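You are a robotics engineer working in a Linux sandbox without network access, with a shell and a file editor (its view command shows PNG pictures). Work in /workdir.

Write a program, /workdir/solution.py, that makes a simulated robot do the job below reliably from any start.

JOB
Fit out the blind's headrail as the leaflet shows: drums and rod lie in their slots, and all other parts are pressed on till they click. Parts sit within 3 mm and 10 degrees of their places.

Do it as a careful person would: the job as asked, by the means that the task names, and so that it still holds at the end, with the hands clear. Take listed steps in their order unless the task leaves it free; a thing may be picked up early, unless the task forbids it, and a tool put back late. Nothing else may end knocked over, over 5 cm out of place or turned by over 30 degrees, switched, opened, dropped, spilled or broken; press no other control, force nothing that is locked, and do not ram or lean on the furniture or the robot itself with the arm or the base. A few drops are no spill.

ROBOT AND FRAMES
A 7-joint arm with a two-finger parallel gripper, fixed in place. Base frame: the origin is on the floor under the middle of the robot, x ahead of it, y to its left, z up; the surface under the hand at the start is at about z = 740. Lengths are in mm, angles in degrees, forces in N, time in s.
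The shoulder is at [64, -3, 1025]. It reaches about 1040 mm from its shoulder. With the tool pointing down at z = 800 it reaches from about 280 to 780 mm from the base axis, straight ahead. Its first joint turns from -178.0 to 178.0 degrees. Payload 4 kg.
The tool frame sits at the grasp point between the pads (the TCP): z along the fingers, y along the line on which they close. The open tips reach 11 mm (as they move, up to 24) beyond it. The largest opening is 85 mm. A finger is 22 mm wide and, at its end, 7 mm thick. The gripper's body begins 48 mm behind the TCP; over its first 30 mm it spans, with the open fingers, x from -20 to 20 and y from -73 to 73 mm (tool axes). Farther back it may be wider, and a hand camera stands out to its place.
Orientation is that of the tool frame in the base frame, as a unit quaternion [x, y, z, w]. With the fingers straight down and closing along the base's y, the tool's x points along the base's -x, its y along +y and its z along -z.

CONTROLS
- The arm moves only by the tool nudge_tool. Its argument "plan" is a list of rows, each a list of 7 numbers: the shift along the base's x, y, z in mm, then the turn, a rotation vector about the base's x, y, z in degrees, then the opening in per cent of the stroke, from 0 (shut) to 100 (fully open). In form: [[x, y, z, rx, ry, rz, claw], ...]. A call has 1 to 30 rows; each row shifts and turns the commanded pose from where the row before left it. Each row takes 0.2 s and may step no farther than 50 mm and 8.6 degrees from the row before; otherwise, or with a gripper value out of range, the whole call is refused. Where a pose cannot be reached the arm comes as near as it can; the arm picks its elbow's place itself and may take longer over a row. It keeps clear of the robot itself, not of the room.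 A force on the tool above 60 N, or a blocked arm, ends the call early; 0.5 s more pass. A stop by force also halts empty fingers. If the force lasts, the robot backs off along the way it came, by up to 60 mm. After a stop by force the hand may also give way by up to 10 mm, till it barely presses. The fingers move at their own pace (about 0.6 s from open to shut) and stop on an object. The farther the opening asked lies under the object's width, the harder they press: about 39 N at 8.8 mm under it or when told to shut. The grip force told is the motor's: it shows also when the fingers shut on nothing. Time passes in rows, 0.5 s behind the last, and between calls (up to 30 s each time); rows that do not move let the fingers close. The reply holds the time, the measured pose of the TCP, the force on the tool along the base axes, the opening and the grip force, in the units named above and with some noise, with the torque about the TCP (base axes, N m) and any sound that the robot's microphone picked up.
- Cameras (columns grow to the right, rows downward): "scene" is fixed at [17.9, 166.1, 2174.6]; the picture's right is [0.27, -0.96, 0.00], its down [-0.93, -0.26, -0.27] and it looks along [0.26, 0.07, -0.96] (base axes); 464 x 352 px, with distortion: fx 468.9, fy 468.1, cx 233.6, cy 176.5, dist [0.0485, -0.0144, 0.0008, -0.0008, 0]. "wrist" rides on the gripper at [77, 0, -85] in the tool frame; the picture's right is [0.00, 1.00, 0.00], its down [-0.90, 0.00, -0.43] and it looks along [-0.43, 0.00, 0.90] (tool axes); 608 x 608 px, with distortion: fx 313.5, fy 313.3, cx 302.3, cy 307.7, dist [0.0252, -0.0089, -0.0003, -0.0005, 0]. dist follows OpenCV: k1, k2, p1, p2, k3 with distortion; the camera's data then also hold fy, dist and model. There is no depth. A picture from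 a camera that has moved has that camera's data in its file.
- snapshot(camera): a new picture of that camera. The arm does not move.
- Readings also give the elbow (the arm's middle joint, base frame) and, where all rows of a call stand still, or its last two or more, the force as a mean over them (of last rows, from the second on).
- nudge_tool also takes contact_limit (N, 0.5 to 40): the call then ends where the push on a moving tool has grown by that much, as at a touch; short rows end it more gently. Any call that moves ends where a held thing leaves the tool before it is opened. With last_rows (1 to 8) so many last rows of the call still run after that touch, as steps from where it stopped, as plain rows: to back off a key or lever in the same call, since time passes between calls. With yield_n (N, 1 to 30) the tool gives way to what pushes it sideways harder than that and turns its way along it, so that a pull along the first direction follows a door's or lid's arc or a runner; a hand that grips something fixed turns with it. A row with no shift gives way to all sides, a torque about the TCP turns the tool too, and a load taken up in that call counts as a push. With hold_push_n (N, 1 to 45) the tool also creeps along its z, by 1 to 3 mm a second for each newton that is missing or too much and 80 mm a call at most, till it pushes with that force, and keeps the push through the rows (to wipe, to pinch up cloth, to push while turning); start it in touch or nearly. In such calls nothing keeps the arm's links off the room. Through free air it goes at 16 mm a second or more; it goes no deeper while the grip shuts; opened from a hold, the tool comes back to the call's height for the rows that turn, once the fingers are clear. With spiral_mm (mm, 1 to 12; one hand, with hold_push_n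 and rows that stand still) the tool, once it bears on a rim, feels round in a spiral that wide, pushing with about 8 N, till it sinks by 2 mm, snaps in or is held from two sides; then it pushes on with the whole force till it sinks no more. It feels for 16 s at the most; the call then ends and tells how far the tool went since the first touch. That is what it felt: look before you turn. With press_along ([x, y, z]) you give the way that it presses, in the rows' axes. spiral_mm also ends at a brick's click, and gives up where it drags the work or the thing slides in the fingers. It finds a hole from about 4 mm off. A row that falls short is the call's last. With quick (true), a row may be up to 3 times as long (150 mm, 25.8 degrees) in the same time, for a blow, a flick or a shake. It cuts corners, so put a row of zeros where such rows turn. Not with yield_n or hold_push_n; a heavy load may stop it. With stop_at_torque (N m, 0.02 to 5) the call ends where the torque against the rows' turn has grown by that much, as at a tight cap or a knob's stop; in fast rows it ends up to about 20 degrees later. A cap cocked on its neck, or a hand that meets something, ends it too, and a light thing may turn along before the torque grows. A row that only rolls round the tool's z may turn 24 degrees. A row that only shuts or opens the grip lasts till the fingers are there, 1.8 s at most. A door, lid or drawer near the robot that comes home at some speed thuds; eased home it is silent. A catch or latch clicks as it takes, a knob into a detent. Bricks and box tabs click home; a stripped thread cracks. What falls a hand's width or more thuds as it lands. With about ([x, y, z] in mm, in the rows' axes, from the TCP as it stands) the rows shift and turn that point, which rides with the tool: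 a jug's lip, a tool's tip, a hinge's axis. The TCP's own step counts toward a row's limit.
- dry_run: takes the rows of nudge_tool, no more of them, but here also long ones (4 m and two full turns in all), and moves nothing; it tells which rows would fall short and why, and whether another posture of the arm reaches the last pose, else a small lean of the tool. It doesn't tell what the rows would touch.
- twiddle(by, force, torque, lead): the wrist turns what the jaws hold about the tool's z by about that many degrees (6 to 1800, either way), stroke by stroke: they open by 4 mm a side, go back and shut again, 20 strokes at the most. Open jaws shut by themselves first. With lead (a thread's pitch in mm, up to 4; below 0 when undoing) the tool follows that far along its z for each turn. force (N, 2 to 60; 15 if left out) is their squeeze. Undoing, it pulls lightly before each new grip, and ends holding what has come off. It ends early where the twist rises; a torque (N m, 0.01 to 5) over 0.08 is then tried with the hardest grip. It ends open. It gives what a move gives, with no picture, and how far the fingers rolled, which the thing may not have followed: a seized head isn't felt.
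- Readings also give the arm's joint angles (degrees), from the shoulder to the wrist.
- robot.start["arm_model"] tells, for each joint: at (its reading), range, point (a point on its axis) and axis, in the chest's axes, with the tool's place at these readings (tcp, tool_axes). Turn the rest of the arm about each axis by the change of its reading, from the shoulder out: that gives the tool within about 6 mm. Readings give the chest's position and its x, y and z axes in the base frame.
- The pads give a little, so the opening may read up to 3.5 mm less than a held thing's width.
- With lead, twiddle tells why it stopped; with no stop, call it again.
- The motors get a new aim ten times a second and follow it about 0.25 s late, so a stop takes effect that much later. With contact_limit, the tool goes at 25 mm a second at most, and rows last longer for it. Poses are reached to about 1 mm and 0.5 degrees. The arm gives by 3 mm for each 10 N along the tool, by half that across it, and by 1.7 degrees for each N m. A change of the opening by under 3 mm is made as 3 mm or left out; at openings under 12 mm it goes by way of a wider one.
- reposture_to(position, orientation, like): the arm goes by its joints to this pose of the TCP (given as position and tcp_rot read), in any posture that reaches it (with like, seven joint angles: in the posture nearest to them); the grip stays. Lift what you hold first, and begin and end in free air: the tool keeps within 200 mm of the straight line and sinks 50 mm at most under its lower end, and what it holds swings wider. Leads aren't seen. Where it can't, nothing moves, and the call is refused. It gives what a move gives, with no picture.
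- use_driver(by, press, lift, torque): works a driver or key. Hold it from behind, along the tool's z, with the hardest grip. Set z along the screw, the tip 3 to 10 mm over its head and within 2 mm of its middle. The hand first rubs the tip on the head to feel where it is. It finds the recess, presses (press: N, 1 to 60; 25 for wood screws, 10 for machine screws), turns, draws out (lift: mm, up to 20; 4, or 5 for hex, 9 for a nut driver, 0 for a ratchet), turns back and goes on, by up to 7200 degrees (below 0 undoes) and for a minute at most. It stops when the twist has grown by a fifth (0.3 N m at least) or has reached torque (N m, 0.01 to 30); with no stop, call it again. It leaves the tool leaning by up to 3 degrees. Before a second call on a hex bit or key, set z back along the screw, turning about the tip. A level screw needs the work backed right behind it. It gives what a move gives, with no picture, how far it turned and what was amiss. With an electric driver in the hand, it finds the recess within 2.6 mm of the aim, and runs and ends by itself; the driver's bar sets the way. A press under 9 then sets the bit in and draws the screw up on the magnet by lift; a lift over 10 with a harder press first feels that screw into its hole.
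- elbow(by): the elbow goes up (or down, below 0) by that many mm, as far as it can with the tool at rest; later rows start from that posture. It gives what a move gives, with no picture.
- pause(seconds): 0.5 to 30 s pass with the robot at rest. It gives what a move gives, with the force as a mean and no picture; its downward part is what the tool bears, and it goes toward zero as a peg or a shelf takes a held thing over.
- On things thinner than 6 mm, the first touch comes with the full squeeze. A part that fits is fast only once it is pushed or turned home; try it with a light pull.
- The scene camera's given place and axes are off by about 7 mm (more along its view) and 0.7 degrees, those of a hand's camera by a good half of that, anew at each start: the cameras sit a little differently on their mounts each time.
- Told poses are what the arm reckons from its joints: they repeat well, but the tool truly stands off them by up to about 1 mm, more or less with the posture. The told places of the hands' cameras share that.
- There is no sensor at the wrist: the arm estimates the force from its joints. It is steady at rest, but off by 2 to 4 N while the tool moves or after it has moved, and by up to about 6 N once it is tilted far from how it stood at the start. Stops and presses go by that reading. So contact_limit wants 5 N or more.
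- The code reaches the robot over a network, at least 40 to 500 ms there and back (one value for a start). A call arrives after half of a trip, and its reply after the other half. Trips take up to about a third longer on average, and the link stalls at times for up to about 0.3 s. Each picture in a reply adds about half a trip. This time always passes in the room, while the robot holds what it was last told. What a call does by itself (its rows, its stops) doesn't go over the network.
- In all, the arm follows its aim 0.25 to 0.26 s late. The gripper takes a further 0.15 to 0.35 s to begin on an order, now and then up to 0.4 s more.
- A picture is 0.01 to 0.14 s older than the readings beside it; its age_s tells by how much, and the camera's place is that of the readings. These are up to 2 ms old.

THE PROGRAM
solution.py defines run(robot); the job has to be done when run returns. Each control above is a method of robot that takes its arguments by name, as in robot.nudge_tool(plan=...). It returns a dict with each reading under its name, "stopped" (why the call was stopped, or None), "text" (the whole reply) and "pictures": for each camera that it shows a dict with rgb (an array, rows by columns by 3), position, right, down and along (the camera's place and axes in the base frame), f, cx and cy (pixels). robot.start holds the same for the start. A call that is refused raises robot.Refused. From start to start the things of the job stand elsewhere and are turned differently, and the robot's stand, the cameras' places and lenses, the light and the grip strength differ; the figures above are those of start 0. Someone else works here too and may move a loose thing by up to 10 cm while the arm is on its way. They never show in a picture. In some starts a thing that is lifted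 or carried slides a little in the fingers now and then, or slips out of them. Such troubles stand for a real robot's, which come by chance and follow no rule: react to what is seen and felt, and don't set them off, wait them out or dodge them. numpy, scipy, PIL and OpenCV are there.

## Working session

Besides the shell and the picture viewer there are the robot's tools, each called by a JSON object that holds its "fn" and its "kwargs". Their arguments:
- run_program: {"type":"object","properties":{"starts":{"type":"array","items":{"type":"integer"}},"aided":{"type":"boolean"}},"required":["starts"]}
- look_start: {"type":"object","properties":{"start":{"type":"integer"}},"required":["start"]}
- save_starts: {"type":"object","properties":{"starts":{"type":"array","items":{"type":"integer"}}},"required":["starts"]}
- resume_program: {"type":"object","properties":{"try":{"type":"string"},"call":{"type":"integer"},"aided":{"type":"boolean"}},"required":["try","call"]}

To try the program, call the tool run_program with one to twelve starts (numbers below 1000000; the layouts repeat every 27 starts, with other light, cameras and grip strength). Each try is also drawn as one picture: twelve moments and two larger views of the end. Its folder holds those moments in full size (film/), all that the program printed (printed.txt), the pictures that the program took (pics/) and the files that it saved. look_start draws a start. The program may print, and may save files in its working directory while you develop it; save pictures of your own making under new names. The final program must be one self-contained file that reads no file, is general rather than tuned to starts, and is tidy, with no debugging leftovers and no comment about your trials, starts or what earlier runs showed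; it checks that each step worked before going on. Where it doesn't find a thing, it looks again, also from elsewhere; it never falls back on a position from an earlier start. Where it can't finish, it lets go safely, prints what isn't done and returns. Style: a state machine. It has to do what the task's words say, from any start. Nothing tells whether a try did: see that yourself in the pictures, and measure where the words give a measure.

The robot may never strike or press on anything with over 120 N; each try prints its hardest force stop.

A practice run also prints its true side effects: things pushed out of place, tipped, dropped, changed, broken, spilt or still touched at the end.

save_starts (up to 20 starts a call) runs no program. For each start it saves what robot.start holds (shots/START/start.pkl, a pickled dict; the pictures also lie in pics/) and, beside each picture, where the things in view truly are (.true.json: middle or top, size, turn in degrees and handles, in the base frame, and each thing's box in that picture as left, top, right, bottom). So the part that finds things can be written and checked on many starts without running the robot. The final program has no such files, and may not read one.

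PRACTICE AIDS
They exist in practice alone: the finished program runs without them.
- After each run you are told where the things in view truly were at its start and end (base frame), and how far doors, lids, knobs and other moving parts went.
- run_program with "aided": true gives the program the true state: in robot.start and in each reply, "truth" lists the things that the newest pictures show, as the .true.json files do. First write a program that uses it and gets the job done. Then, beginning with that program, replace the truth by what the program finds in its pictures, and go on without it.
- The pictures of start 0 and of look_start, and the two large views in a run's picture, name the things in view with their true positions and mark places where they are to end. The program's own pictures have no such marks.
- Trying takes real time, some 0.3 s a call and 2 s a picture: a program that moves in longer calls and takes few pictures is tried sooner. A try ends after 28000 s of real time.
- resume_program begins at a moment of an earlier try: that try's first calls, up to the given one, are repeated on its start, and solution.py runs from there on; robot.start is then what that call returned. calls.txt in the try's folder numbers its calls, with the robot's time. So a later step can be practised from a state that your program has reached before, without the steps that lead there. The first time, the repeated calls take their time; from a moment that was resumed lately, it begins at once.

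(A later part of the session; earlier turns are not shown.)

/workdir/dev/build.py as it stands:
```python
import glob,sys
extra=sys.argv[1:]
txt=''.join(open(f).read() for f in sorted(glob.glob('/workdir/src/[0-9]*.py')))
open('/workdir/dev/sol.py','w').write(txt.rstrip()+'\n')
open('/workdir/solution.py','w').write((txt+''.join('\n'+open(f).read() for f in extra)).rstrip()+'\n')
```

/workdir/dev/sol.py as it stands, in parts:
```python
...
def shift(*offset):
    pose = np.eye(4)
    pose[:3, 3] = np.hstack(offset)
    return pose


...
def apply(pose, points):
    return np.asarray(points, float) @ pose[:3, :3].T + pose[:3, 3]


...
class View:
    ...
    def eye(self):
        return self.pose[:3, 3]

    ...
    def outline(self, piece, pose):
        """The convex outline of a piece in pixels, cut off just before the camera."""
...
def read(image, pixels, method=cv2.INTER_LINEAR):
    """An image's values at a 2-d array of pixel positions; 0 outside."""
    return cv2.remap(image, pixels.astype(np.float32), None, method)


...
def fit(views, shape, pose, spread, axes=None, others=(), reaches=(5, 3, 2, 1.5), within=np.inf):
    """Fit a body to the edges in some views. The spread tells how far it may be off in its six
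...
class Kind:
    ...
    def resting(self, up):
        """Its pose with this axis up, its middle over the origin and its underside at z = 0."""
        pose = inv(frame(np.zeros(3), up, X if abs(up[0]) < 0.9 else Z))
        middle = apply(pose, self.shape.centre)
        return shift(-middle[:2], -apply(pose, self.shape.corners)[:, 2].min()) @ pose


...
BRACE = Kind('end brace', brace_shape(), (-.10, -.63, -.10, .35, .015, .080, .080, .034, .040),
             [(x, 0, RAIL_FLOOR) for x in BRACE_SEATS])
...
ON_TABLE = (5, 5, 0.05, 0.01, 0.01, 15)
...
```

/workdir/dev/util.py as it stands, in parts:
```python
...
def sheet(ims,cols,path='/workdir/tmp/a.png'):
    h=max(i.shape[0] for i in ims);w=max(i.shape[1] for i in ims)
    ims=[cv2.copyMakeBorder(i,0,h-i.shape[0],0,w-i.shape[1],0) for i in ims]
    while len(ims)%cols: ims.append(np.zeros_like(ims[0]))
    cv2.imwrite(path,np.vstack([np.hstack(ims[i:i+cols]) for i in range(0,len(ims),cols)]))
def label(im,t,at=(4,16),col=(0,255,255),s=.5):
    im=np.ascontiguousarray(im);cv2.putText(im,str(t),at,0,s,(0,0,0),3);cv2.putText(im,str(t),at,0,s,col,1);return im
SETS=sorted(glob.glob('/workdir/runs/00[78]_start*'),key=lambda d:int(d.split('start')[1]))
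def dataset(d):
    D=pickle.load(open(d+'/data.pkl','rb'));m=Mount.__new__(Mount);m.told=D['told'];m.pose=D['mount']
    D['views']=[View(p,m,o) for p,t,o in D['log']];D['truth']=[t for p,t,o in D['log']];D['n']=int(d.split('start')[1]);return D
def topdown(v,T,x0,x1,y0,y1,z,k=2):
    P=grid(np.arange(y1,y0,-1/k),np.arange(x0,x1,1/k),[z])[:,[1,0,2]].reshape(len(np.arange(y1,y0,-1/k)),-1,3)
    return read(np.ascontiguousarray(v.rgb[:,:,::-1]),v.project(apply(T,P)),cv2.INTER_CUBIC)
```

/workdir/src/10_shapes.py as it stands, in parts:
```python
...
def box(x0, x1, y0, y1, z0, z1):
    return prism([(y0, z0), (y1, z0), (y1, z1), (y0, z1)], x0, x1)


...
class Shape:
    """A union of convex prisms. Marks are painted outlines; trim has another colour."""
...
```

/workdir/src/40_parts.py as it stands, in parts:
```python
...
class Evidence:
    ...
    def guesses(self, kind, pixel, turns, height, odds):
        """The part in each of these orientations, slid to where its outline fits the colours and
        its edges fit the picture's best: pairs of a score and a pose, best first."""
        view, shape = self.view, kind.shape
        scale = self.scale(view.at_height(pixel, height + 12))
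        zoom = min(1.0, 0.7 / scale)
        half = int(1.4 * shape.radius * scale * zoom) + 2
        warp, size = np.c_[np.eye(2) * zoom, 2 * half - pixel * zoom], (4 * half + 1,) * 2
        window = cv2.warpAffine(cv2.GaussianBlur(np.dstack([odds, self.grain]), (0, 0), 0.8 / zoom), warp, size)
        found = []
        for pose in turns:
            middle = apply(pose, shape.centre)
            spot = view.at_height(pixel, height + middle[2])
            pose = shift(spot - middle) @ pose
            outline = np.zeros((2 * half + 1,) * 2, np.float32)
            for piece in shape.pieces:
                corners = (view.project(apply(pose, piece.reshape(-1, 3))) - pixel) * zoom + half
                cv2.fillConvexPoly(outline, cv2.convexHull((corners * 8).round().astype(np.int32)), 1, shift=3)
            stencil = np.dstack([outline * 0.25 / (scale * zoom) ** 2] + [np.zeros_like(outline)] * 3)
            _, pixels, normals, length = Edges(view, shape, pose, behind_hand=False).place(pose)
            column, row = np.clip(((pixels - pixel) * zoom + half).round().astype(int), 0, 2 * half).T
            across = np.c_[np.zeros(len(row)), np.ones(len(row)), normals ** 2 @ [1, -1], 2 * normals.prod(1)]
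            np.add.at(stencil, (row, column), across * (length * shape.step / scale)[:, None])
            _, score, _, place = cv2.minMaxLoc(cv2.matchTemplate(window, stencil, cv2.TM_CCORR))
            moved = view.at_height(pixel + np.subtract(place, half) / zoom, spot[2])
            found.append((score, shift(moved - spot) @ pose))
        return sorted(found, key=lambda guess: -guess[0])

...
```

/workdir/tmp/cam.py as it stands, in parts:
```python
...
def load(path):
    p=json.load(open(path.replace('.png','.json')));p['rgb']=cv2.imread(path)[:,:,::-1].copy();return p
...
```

View /workdir/tmp/c.png

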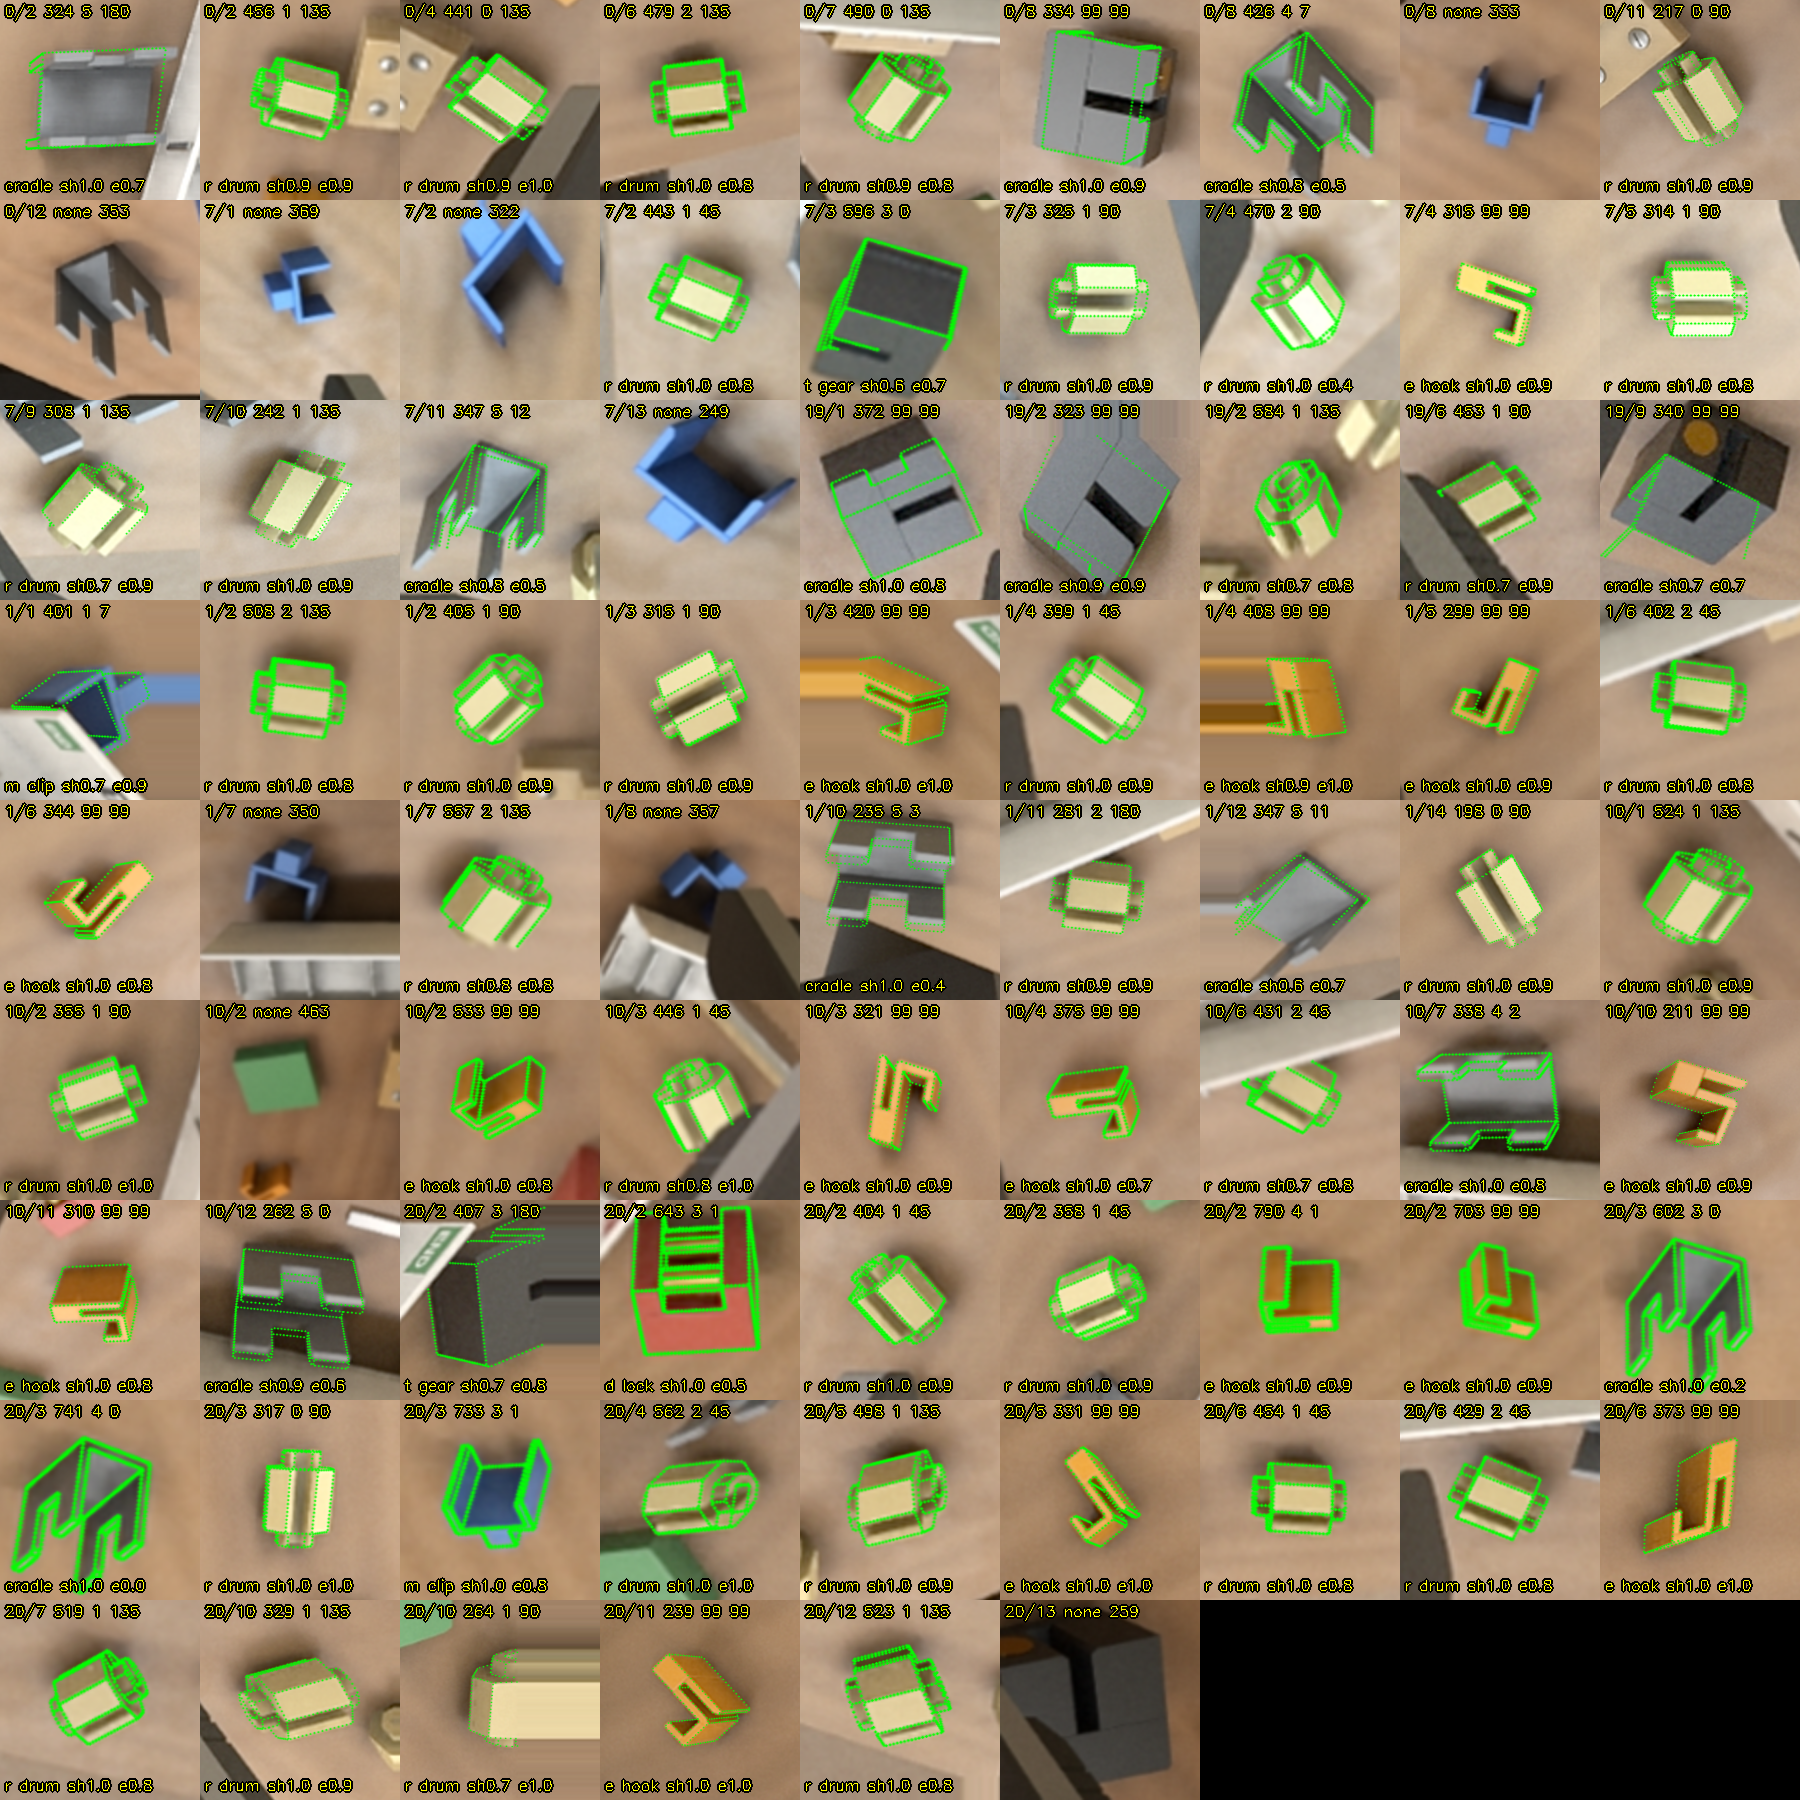

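```bash
cd /workdir/src; python3 - <<'EOF'
def sub(f,a,b):
    s=open(f).read();assert a in s,(f,a);open(f,'w').write(s.replace(a,b))
sub('40_parts.py','''            stencil = np.dstack([outline * 0.25 / (scale * zoom) ** 2] + [np.zeros_like(outline)] * 3)
''','''            stencil = outline[..., None] * np.float32([0.25 / (scale * zoom) ** 2, 0, 0, 0])
''')
sub('40_parts.py','''        warp, size = np.c_[np.eye(2) * zoom, 2 * half - pixel * zoom], (4 * half + 1,) * 2
        window = cv2.warpAffine(cv2.GaussianBlur(np.dstack([odds, self.grain]), (0, 0), 0.8 / zoom), warp, size)
''','''        warp = np.c_[np.eye(2), 2 * half / zoom - pixel + 0.5 / zoom - 0.5]
        size = (int(round((4 * half + 1) / zoom)),) * 2
        window = np.dstack([cv2.warpAffine(image, warp, size) for image in (odds, self.grain)])
        window = cv2.resize(window, (4 * half + 1,) * 2, interpolation=cv2.INTER_AREA)
        window = cv2.GaussianBlur(window, (0, 0), 0.7)
''')
EOF
cd /workdir; python3 dev/build.py; export OMP_NUM_THREADS=1; python3 dev/t6.py 0 4 tmp/a.png & python3 dev/t6.py 1 4 tmp/b.png | tail -1; wait; python3 -c "
import cv2,numpy as np
a,b=cv2.imread('tmp/a.png'),cv2.imread('tmp/b.png');cv2.imwrite('tmp/c.png',np.vstack([a,b]))"
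```

```text
223 15 315.3311538696289
231 15 329.20625829696655
```

View /workdir/tmp/c.png

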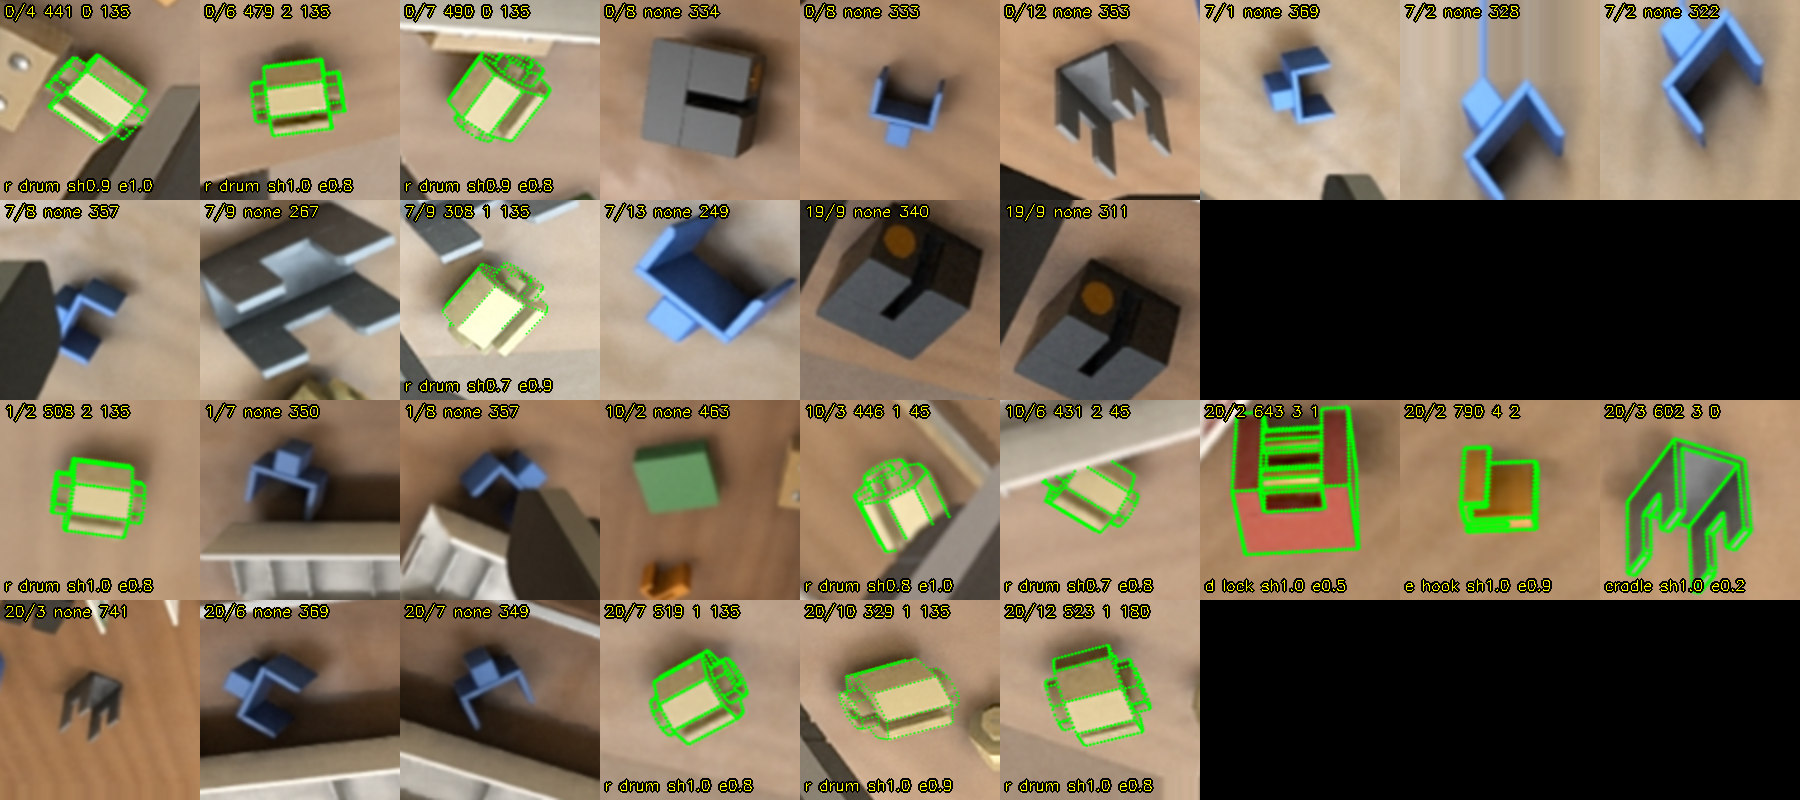

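```bash
cd /workdir; cat > dev/t7.py <<'EOF'
import pickle,numpy as np
FE=pickle.load(open('tmp/a.png.pkl','rb'))+pickle.load(open('tmp/b.png.pkl','rb'))
def good(name,d): return d[0]<3 and (d[1]<6 or (name=='end brace' and abs(d[1]/90-round(d[1]/90))<.06))
miss=[(n,i,name,round(dist)) for n,i,name,dist,c in FE if not any(good(name,x[3]) for x in c)];print(len(FE),'no good candidate',miss)
import collections
print('rank',collections.Counter(next(k for k,x in enumerate(c) if good(name,x[3])) for n,i,name,dist,c in FE if any(good(name,x[3]) for x in c)))
for b in (.2,.35,.5):
  for wc in (.1,.25):
    for ws in (.03,.06,.12,.25):
        bad=collections.Counter()
        for n,i,name,dist,c in FE:
            if any(good(name,x[3]) for x in c):
                x=max(c,key=lambda x:x[4][0]-b*x[4][1]+wc*x[4][2]+ws*x[4][3]*x[4][4])
                if not good(name,x[3]): bad[name[-5:]+('N' if dist<300 else 'F')]+=1
        print(b,wc,ws,sum(bad.values()),dict(bad))
EOF
python3 dev/t7.py
```

```text
445 no good candidate [(20, 2, 'cord lock', 643), (20, 2, 'valance hook', 790), (20, 3, 'drum cradle', 602), (20, 3, 'drum cradle', 741)]
rank Counter({0: 426, 1: 9, 4: 2, 6: 1, 5: 1, 3: 1, 2: 1})
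0.2 0.1 0.03 17 {' drumF': 15, ' drumN': 2}
0.2 0.1 0.06 10 {' drumF': 9, ' gearN': 1}
0.2 0.1 0.12 3 {' drumF': 2, ' gearN': 1}
0.2 0.1 0.25 2 {' gearN': 1, ' drumF': 1}
0.2 0.25 0.03 16 {' drumF': 15, ' drumN': 1}
0.2 0.25 0.06 10 {' drumF': 10}
0.2 0.25 0.12 4 {' drumF': 3, ' gearN': 1}
0.2 0.25 0.25 2 {' gearN': 1, ' drumF': 1}
0.35 0.1 0.03 17 {' drumF': 15, ' drumN': 2}
0.35 0.1 0.06 11 {' drumF': 10, ' gearN': 1}
0.35 0.1 0.12 4 {' drumF': 3, ' gearN': 1}
0.35 0.1 0.25 2 {' gearN': 1, ' drumF': 1}
0.35 0.25 0.03 17 {' drumF': 15, ' drumN': 2}
0.35 0.25 0.06 10 {' drumF': 10}
0.35 0.25 0.12 6 {' drumF': 5, ' gearN': 1}
0.35 0.25 0.25 2 {' gearN': 1, ' drumF': 1}
0.5 0.1 0.03 19 {' drumF': 17, ' drumN': 2}
0.5 0.1 0.06 11 {' drumF': 10, ' gearN': 1}
0.5 0.1 0.12 5 {' drumF': 4, ' gearN': 1}
0.5 0.1 0.25 3 {' gearN': 1, ' gearF': 1, ' drumF': 1}
0.5 0.25 0.03 19 {' drumF': 17, ' drumN': 2}
0.5 0.25 0.06 11 {' drumF': 10, ' gearN': 1}
0.5 0.25 0.12 5 {' drumF': 4, ' gearN': 1}
0.5 0.25 0.25 3 {' gearN': 1, ' gearF': 1, ' drumF': 1}
```

```bash
cd /workdir; cat > dev/t8.py <<'EOF'
from lab import *
L=pickle.load(open('tmp/labels.pkl','rb'));ims=[]
def rect(w,h): return Shape([box(-7,7,-w/2,w/2,23.75-h/2,23.75+h/2)])
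for d in SETS:
    D=dataset(d)
    for r in L[D['n']]:
        if r['name']!='end brace' or r['truth']['tilt']<30: continue
        c=apply(r['pose'],BRACE.shape.centre);v=min(D['views'],key=lambda v:norm(v.eye-c))
        T,s=fit([v],BRACE.shape,r['pose'],ON_TABLE);F=T@shift(7,0,23.75)@inv(BRACE.resting(X)@shift(7,0,23.75))@shift(0,0,14)
        im=topdown(v,F,-30,30,-30,30,0,6);yaw=np.degrees(np.arctan2(T[1,2],T[0,2]))
        ims.append(label(im,f"{D['n']} {(yaw-r['truth']['yaw'])%360:.0f}"))
sheet(ims[:10],5)
print([(r['name'][-4:],round((np.degrees(np.arctan2(r['pose'][1,2],r['pose'][0,2]))-r['truth']['yaw'])%360)) for n in (0,1,2,5) for r in L[n] if r['truth']['tilt']>30])
EOF
python3 dev/t8.py
```

```text
[('gear', 180), ('lock', 180), ('clip', 0), ('clip', 0), ('clip', 0), ('race', 1), ('race', 360), ('hook', 39), ('hook', 39), ('hook', 39), ('gear', 180), ('lock', 180), ('clip', 0), ('clip', 360), ('clip', 0), ('race', 0), ('race', 359), ('hook', 39), ('hook', 39), ('gear', 180), ('lock', 180), ('clip', 0), ('clip', 0), ('clip', 0), ('race', 0), ('race', 0), ('hook', 39), ('hook', 39), ('gear', 180), ('lock', 180), ('clip', 359), ('clip', 359), ('clip', 359), ('race', 0), ('race', 0), ('hook', 39), ('hook', 39)]
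```

View /workdir/tmp/a.png

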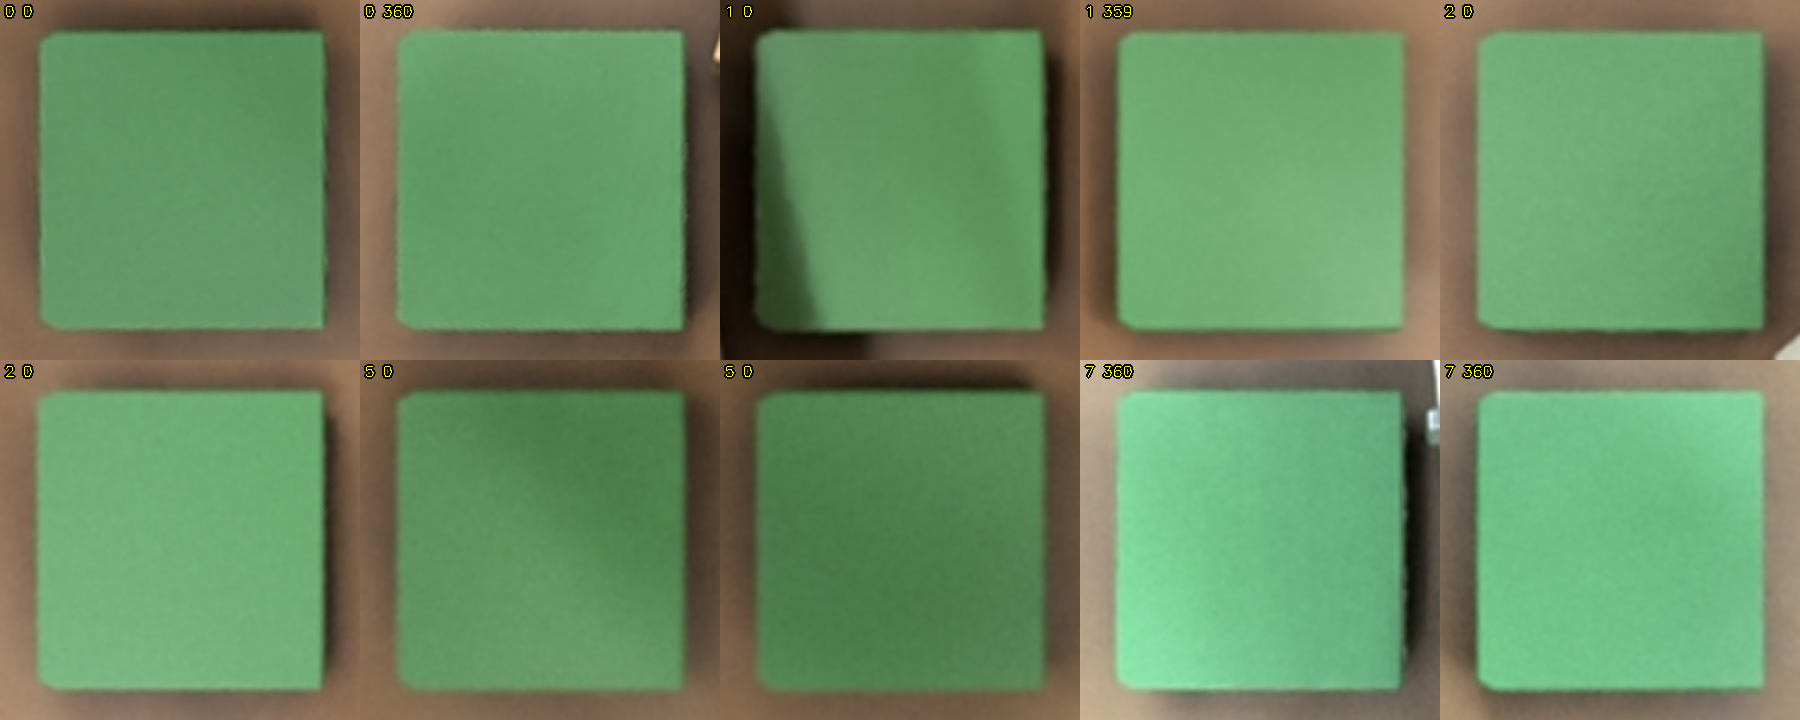

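```bash
cd /workdir; ls; ls src dev runs; wc -l src/*.py; cat src/00_head.py src/10_shapes.py
```

```text
dev
pics
runs
shots
solution.py
src
start0
tmp
dev:
build.py
collect.py
fit0.py
fit1.py
fit2.py
fit3.py
lab.py
sol.py
t1.py
t2.py
t3.py
t4.py
t5.py
t6.py
t7.py
t8.py
util.py

runs:
002_start1
004_start4
005_start4
006_start4
007_start0
007_start1
008_start10
008_start13
008_start16
008_start19
008_start2
008_start20
008_start23
008_start25
008_start5
008_start7

src:
00_head.py
10_shapes.py
20_view.py
30_scene.py
40_parts.py
45_heights.py
50_arm.py
55_pilot.py
   89 src/00_head.py
  230 src/10_shapes.py
  221 src/20_view.py
   98 src/30_scene.py
  236 src/40_parts.py
   37 src/45_heights.py
  132 src/50_arm.py
   82 src/55_pilot.py
 1125 total
"""Fit out a blind's headrail.

The program finds the rail, calibrates the hand camera on the rail and the finger pads, and
surveys the table. It then fits the parts in the leaflet's order: each is stood upright if it
lies otherwise, taken from above, lined up with its seat by sight, put in and checked.

Lengths are in mm, angles in degrees, and poses are 4 x 4 matrices in the base frame.
The rail's frame has its origin on the table under the rail's middle, x from the TILT end to
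the LOCK end and y to the back. A part's frame has the same axes when it sits in the rail, and
its origin in the middle of its underside.
"""
import functools
import itertools
from dataclasses import dataclass, field

import cv2
import numpy as np
from numpy.linalg import inv, norm
from scipy.spatial import ConvexHull
from scipy.spatial.transform import Rotation

TABLE = 740.0
X, Y, Z = np.eye(3)


class Trouble(Exception):
    """A step did not work out."""


# ------------------------------------------------------------------------------------ geometry

def unit(v):
    v = np.asarray(v, float)
    return v / norm(v, axis=-1, keepdims=True)


def shift(*offset):
    pose = np.eye(4)
    pose[:3, 3] = np.hstack(offset)
    return pose


def turn(vector):
    """The pose that turns by a rotation vector."""
    pose = np.eye(4)
    pose[:3, :3] = cv2.Rodrigues(np.radians(np.asarray(vector, float)))[0]
    return pose


def frame(origin, z, x):
    """The pose with this z axis and an x axis as near as possible to the given one."""
    z = unit(z)
    x = unit(x - z * np.dot(x, z))
    pose = shift(origin)
    pose[:3, :3] = np.c_[x, np.cross(z, x), z]
    return pose


def apply(pose, points):
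    return np.asarray(points, float) @ pose[:3, :3].T + pose[:3, 3]


def raised(pose, height):
    return shift(0, 0, height) @ pose


def twist(step):
    """The pose for a shift and a rotation vector, given as six numbers."""
    return shift(step[:3]) @ turn(step[3:])


def difference(start, end):
    """The shift and the rotation vector from one pose to another, in their common axes."""
    rotation = Rotation.from_matrix(end[:3, :3] @ start[:3, :3].T)
    return np.r_[end[:3, 3] - start[:3, 3], rotation.as_rotvec(degrees=True)]


def angle_between(a, b):
    return np.degrees(np.arccos(np.clip(np.dot(unit(a), unit(b)), -1, 1)))


def span(low, high, step):
    """Evenly spaced values from low to high, at most a step apart."""
    return np.linspace(low, high, int(np.ceil((high - low) / step - 1e-9)) + 1)


def grid(*axes):
    return np.stack(np.meshgrid(*axes, indexing='ij'), -1).reshape(-1, len(axes))


# -------------------------------------------------------------------------------------- shapes

def prism(profile, low, high, axis=0):
    """A convex profile drawn out along an axis, as its two rings of corners."""
    profile = np.array(profile, float)
    return np.array([np.insert(profile, axis, end, axis=1) for end in (low, high)])


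def box(x0, x1, y0, y1, z0, z1):
    return prism([(y0, z0), (y1, z0), (y1, z1), (y0, z1)], x0, x1)


def ring(radius, a=0.0, b=0.0, sides=8):
    """A regular polygon whose sides lie at this distance from the point (a, b)."""
    angles = (np.arange(sides) + 0.5) * 2 * np.pi / sides
    return np.c_[np.cos(angles), np.sin(angles)] * radius / np.cos(np.pi / sides) + [a, b]


def mirrored(pieces, axis):
    return list(pieces) + [piece * (1 - 2 * np.eye(3)[axis]) for piece in pieces]


def sides_of(loop):
    return list(zip(loop, np.roll(loop, -1, axis=0)))


class Shape:
    """A union of convex prisms. Marks are painted outlines; trim has another colour."""

    def __init__(self, pieces, step=1.5, marks=(), trim=()):
        self.body, self.trim, self.marks, self.step = pieces, list(trim), marks, step
        self.pieces = self.body + self.trim
        self.corners = np.vstack([piece.reshape(-1, 3) for piece in self.pieces])
        self.centre = (self.corners.min(0) + self.corners.max(0)) / 2
        self.radius = norm(self.corners - self.centre, axis=1).max()

    def planes(self):
        return [np.unique(ConvexHull(piece.reshape(-1, 3)).equations.round(5), axis=0)
                for piece in self.pieces]

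    def sample(self, segments):
        points, ways = [np.empty((0, 3))], [np.empty((0, 3))]
        for a, b in segments:
            length = norm(b - a)
            if length > 1.5:
                count = max(1, int(length / self.step))
                points.append(a + np.outer((np.arange(count) + 0.5) / count, b - a))
                ways.append(np.tile((b - a) / length, (count, 1)))
        return np.vstack(points), np.vstack(ways)

    def edges(self):
        """Points along the creases and marks, and the edges' directions there."""
        points, ways = self.sample([segment for a, b in self.pieces
                                    for segment in sides_of(a) + sides_of(b) + list(zip(a, b))])
        u = unit(np.cross(ways, [0.3, 0.5, 0.81]))
        v = np.cross(ways, u)
        filled = np.mean([self.contains(points + 0.2 * (np.cos(a) * u + np.sin(a) * v))
                          for a in np.arange(24) * np.pi / 12 + 0.01], axis=0)
        crease = (abs(filled - 0.5) > 0.07) & (filled < 0.9)
        painted, along = self.sample([side for mark in self.marks for side in sides_of(mark)])
        return np.vstack([points[crease], painted]), np.vstack([ways[crease], along])

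    def skin(self, step):
        """Points all over the pieces' faces, about a step apart."""
        points = []
        for a, b in self.pieces:
            middle = a.mean(0)
            rims = [np.vstack([np.linspace(p, q, int(norm(q - p) / step) + 2)[:-1] for p, q in
                               sides_of(middle + (a - middle) * scale)])
                    for scale in 1 - np.arange(0, 1, step / norm(a - middle, axis=1).max())]
            way = b[0] - a[0]
            points += [rims[0] + way * t for t in span(0, 1, step / norm(way))]
            points += [rim + way * t for rim in rims[1:] for t in (0, 1)]
        return np.vstack(points)

    def surface(self):
        """Points spread evenly over the outside, and the outward normals there."""
        points, normals = [], []
        for piece, planes in zip(self.pieces, self.planes):
            for plane in planes:
                face = frame(-plane[:3] * plane[3], plane[:3], np.array([0.99, 0.1, 0.1]))
                flat = apply(inv(face), piece.reshape(-1, 3))
                spots = apply(face, grid(*[np.arange(flat[:, k].min() + 0.5, flat[:, k].max(), self.step)
                                           for k in (0, 1)], [0]))
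                spots = spots[(spots @ planes[:, :3].T + planes[:, 3]).max(1, initial=-1) < 0.01]
                spots = spots[~self.contains(spots + 0.1 * plane[:3])]
                points.append(spots)
                normals.append(np.tile(plane[:3], (len(spots), 1)))
        return np.vstack(points), np.vstack(normals)

    def daylight(self):
        """Directions all round, and how much light each point of the surface gets from each."""
        points, normals = self.surface
        ways = unit(np.array([w for w in grid(*[(-1, -0.4, 0.4, 1)] * 3) if abs(w).max() == 1]))
        return ways, np.array([np.maximum(normals @ way, 0) * ~self.hides(points, 1e4 * way) for way in ways])

    def contains(self, points):
        return np.any([(points @ p[:, :3].T + p[:, 3]).max(1) < 0 for p in self.planes], axis=0)

    def hides(self, points, eye):
        """Which points the shape hides from an eye, all in the shape's frame."""
        length = norm(eye - points, axis=1)
        ways = (eye - points) / length[:, None]
        hidden = np.zeros(len(points), bool)
        near = norm(np.cross(self.centre - points, ways), axis=1) < self.radius
        points, ways, length = points[near], ways[near], length[near]
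        for planes in self.planes if near.any() else ():
            rate = planes[:, :3] @ ways.T
            rate[abs(rate) < 1e-9] = 1e-9
            reach = -(planes[:, :3] @ points.T + planes[:, 3:] + 0.02) / rate
            enter = np.where(rate < 0, reach, 0).max(0)
            hidden[near] |= enter + 0.02 < np.where(rate > 0, reach, length).min(0)
        return hidden


def cradle_shape():
    horn = prism([(8.2, 14.2), (24.4, 14.2), (24.4, 30), (9.6, 30), (8.2, 28.6)], 13.5, 17)
    wall = [box(13.5, 17, -24.4, 24.4, 3.2, 14.2)] + mirrored([horn], 1)
    return Shape([box(-17, 17, -24.4, 24.4, 0, 3.2)] + mirrored(wall, 0))


def gear_shape():
    foot = [(-23.2, 0), (23.2, 0), (24.4, 1.2), (24.4, 18.5), (-24.4, 18.5), (-24.4, 1.2)]
    cheek = [(3.45, 18.5), (24.4, 18.5), (24.4, 45.8), (5.25, 45.8), (3.45, 44)]
    return Shape([prism(foot, -15, 15), box(-15, -10.5, -3.45, 3.45, 18.5, 44)]
                 + mirrored([prism(cheek, -15, 15)], 1))


def lock_shape():
    return Shape([box(-16, 16, -24.3, 24.3, 0, 30)]
                 + mirrored([box(-16, 16, 12.8, 24.3, 30, 45.6)], 1),
                 trim=mirrored([prism(ring(4, 8, 38), -12.8, 12.8, 1)], 0))


def drum_shape():
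    def slotted(r, low, high):
        flat = max(r * np.tan(np.pi / 8), 3.6)
        half = np.add([(3.5, -r), (flat, -r), (r, -flat), (r, flat), (flat, r), (3.5, r)], (0, 13.5))
        return mirrored([prism(half, low, high)], 1) + [box(low, high, -3.5, 3.5, 13.5 - r, 10.35)]
    return Shape(slotted(13.5, -12.5, 12.5) + mirrored(slotted(7.6, 12.5, 19), 0))


def clip_shape():
    leg = [(15.75, 0), (16.85, 0), (16.85, 18), (13.95, 18), (13.95, 1.8)]
    return Shape([box(-12, 12, -16.85, 16.85, 18, 20.8), box(-12, 12, -5.9, 5.9, 20.8, 32.5)]
                 + mirrored([prism(leg, -12, 12)], 1))


def brace_shape():
    plate = [(-23.6, 0), (23.6, 0), (24.8, 1.2), (24.8, 47.5), (-24.8, 47.5), (-24.8, 1.2)]
    return Shape([prism(plate, -7, 7)])


def hook_shape():
    leg = [(2.95, 0), (4.9, 0), (4.9, 17.85), (1.75, 17.85), (1.75, 1.2)]
    return Shape([box(-10, 10, -4.9, 4.9, 17.85, 29.6), box(-10, 10, -18, -4.9, 0, 3),
                  box(-10, 10, -18, -15, 3, 10.6)] + mirrored([prism(leg, -10, 10)], 1))


RAIL_END, RAIL_INSIDE, RAIL_OUTSIDE, RAIL_FLOOR, RAIL_TOP = 280, 25.8, 28.4, 18, 56.8
DRUM_SEATS, GEAR_SEAT, LOCK_SEAT = (-155, 0, 155), -222, 223.5
BRACE_SEATS, HOOK_SEATS = (-269, 269), (-195, -50, 195)


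def rail_shape():
    """The rail with its ribs and labels, in its holders."""
    pieces = [box(-RAIL_END, RAIL_END, -RAIL_OUTSIDE, RAIL_OUTSIDE, 15, RAIL_FLOOR)]
    pieces += mirrored([box(-RAIL_END, RAIL_END, RAIL_INSIDE, RAIL_OUTSIDE, RAIL_FLOOR, RAIL_TOP)], 1)
    holder = [box(105, 155, -65, 65, 0, 15)] + mirrored([box(105, 155, RAIL_OUTSIDE, 40, 15, 26)], 1)
    pieces += mirrored(holder, 0)
    labels = []
    for seats, half, label in ((DRUM_SEATS, 17, 17), ((GEAR_SEAT,), 15, 15),
                               ((LOCK_SEAT,), 16, 15.5), (BRACE_SEATS, 7, None)):
        for x in seats:
            rib = box(half + 0.4, half + 3, -12, 12, RAIL_FLOOR, RAIL_FLOOR + 7)
            pieces += [piece + X * x for piece in mirrored([rib], 0)]
            if label:
                labels.append(np.array([(x + side * label, RAIL_INSIDE - 0.1, z) for side, z
                                        in ((-1, 41), (1, 41), (1, 53.8), (-1, 53.8))]))
    rib = box(11.4, 13.2, -RAIL_OUTSIDE - 2.5, -RAIL_OUTSIDE, 38, RAIL_TOP)
    pieces += [piece + X * x for x in HOOK_SEATS for piece in mirrored([rib], 0)]
    return Shape(pieces, 3.5, labels)


RAIL = rail_shape()
RESTS = Shape(mirrored([box(142, 158, 90, 130, 0, 16)], 0) + [box(-142, 142, 118, 130, 0, 8)], 3.5)
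LEAFLET = Shape([prism([(0, 0), (150, 263), (300, 0)], -211, 211)], 8)


# ------------------------------------------------------------------------------------- gripper

def tip_depth(opening):
    """How far the finger tips stand beyond the TCP."""
    return np.sqrt(57.5 ** 2 - (opening / 2 - 5.7) ** 2) - 33.6


def pad_pieces(opening):
    tip = tip_depth(opening)
    face = np.add([(-11, -37.4), (11, -37.4), (11, -3.4), (8, 0), (-8, 0), (-11, -3.4)], (0, tip))
    return mirrored([prism(face, opening / 2, opening / 2 + 6.8, 1)], 1)


@functools.lru_cache(maxsize=None)
def gripper_shape(opening):
    """Pads, finger backs, links, body, wrist and cameras, in the tool's frame."""
    y, tip = opening / 2, tip_depth(opening)
    back = [(y + 6.8, tip - 7), (y + 12.5, tip - 13), (y + 16, tip - 38), (y + 6.8, tip - 38)]
    links = [(y, tip - 37.4), (y + 15, tip - 36), (y + 33, tip - 45), (74, -88), (5, -88)]
    return Shape(pad_pieces(opening) + mirrored([prism(back, -8, 8), prism(links, -20, 20)], 1)
                 + [prism(ring(38), -140, -62, 2), prism(ring(48), -200, -140, 2)])


WRIST_AND_CAMERAS = Shape([prism(ring(48), -360, -200, 2), box(38, 102, -25, 25, -125, -70),
                           box(40, 95, -50, 50, -190, -135)])


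@functools.lru_cache(maxsize=None)
def gripper_skin(opening):
    """Points on the fingers, and points on the rest of the hand."""
    pieces = gripper_shape(opening).pieces
    fingers = Shape([pieces[k] for k in (0, 1, 2, 4)]).skin(3)
    rest = [Shape([pieces[k] for k in (3, 5, 6)]).skin(7), Shape(pieces[7:]).skin(14),
            WRIST_AND_CAMERAS.skin(14)]
    return fingers, np.vstack(rest)
```

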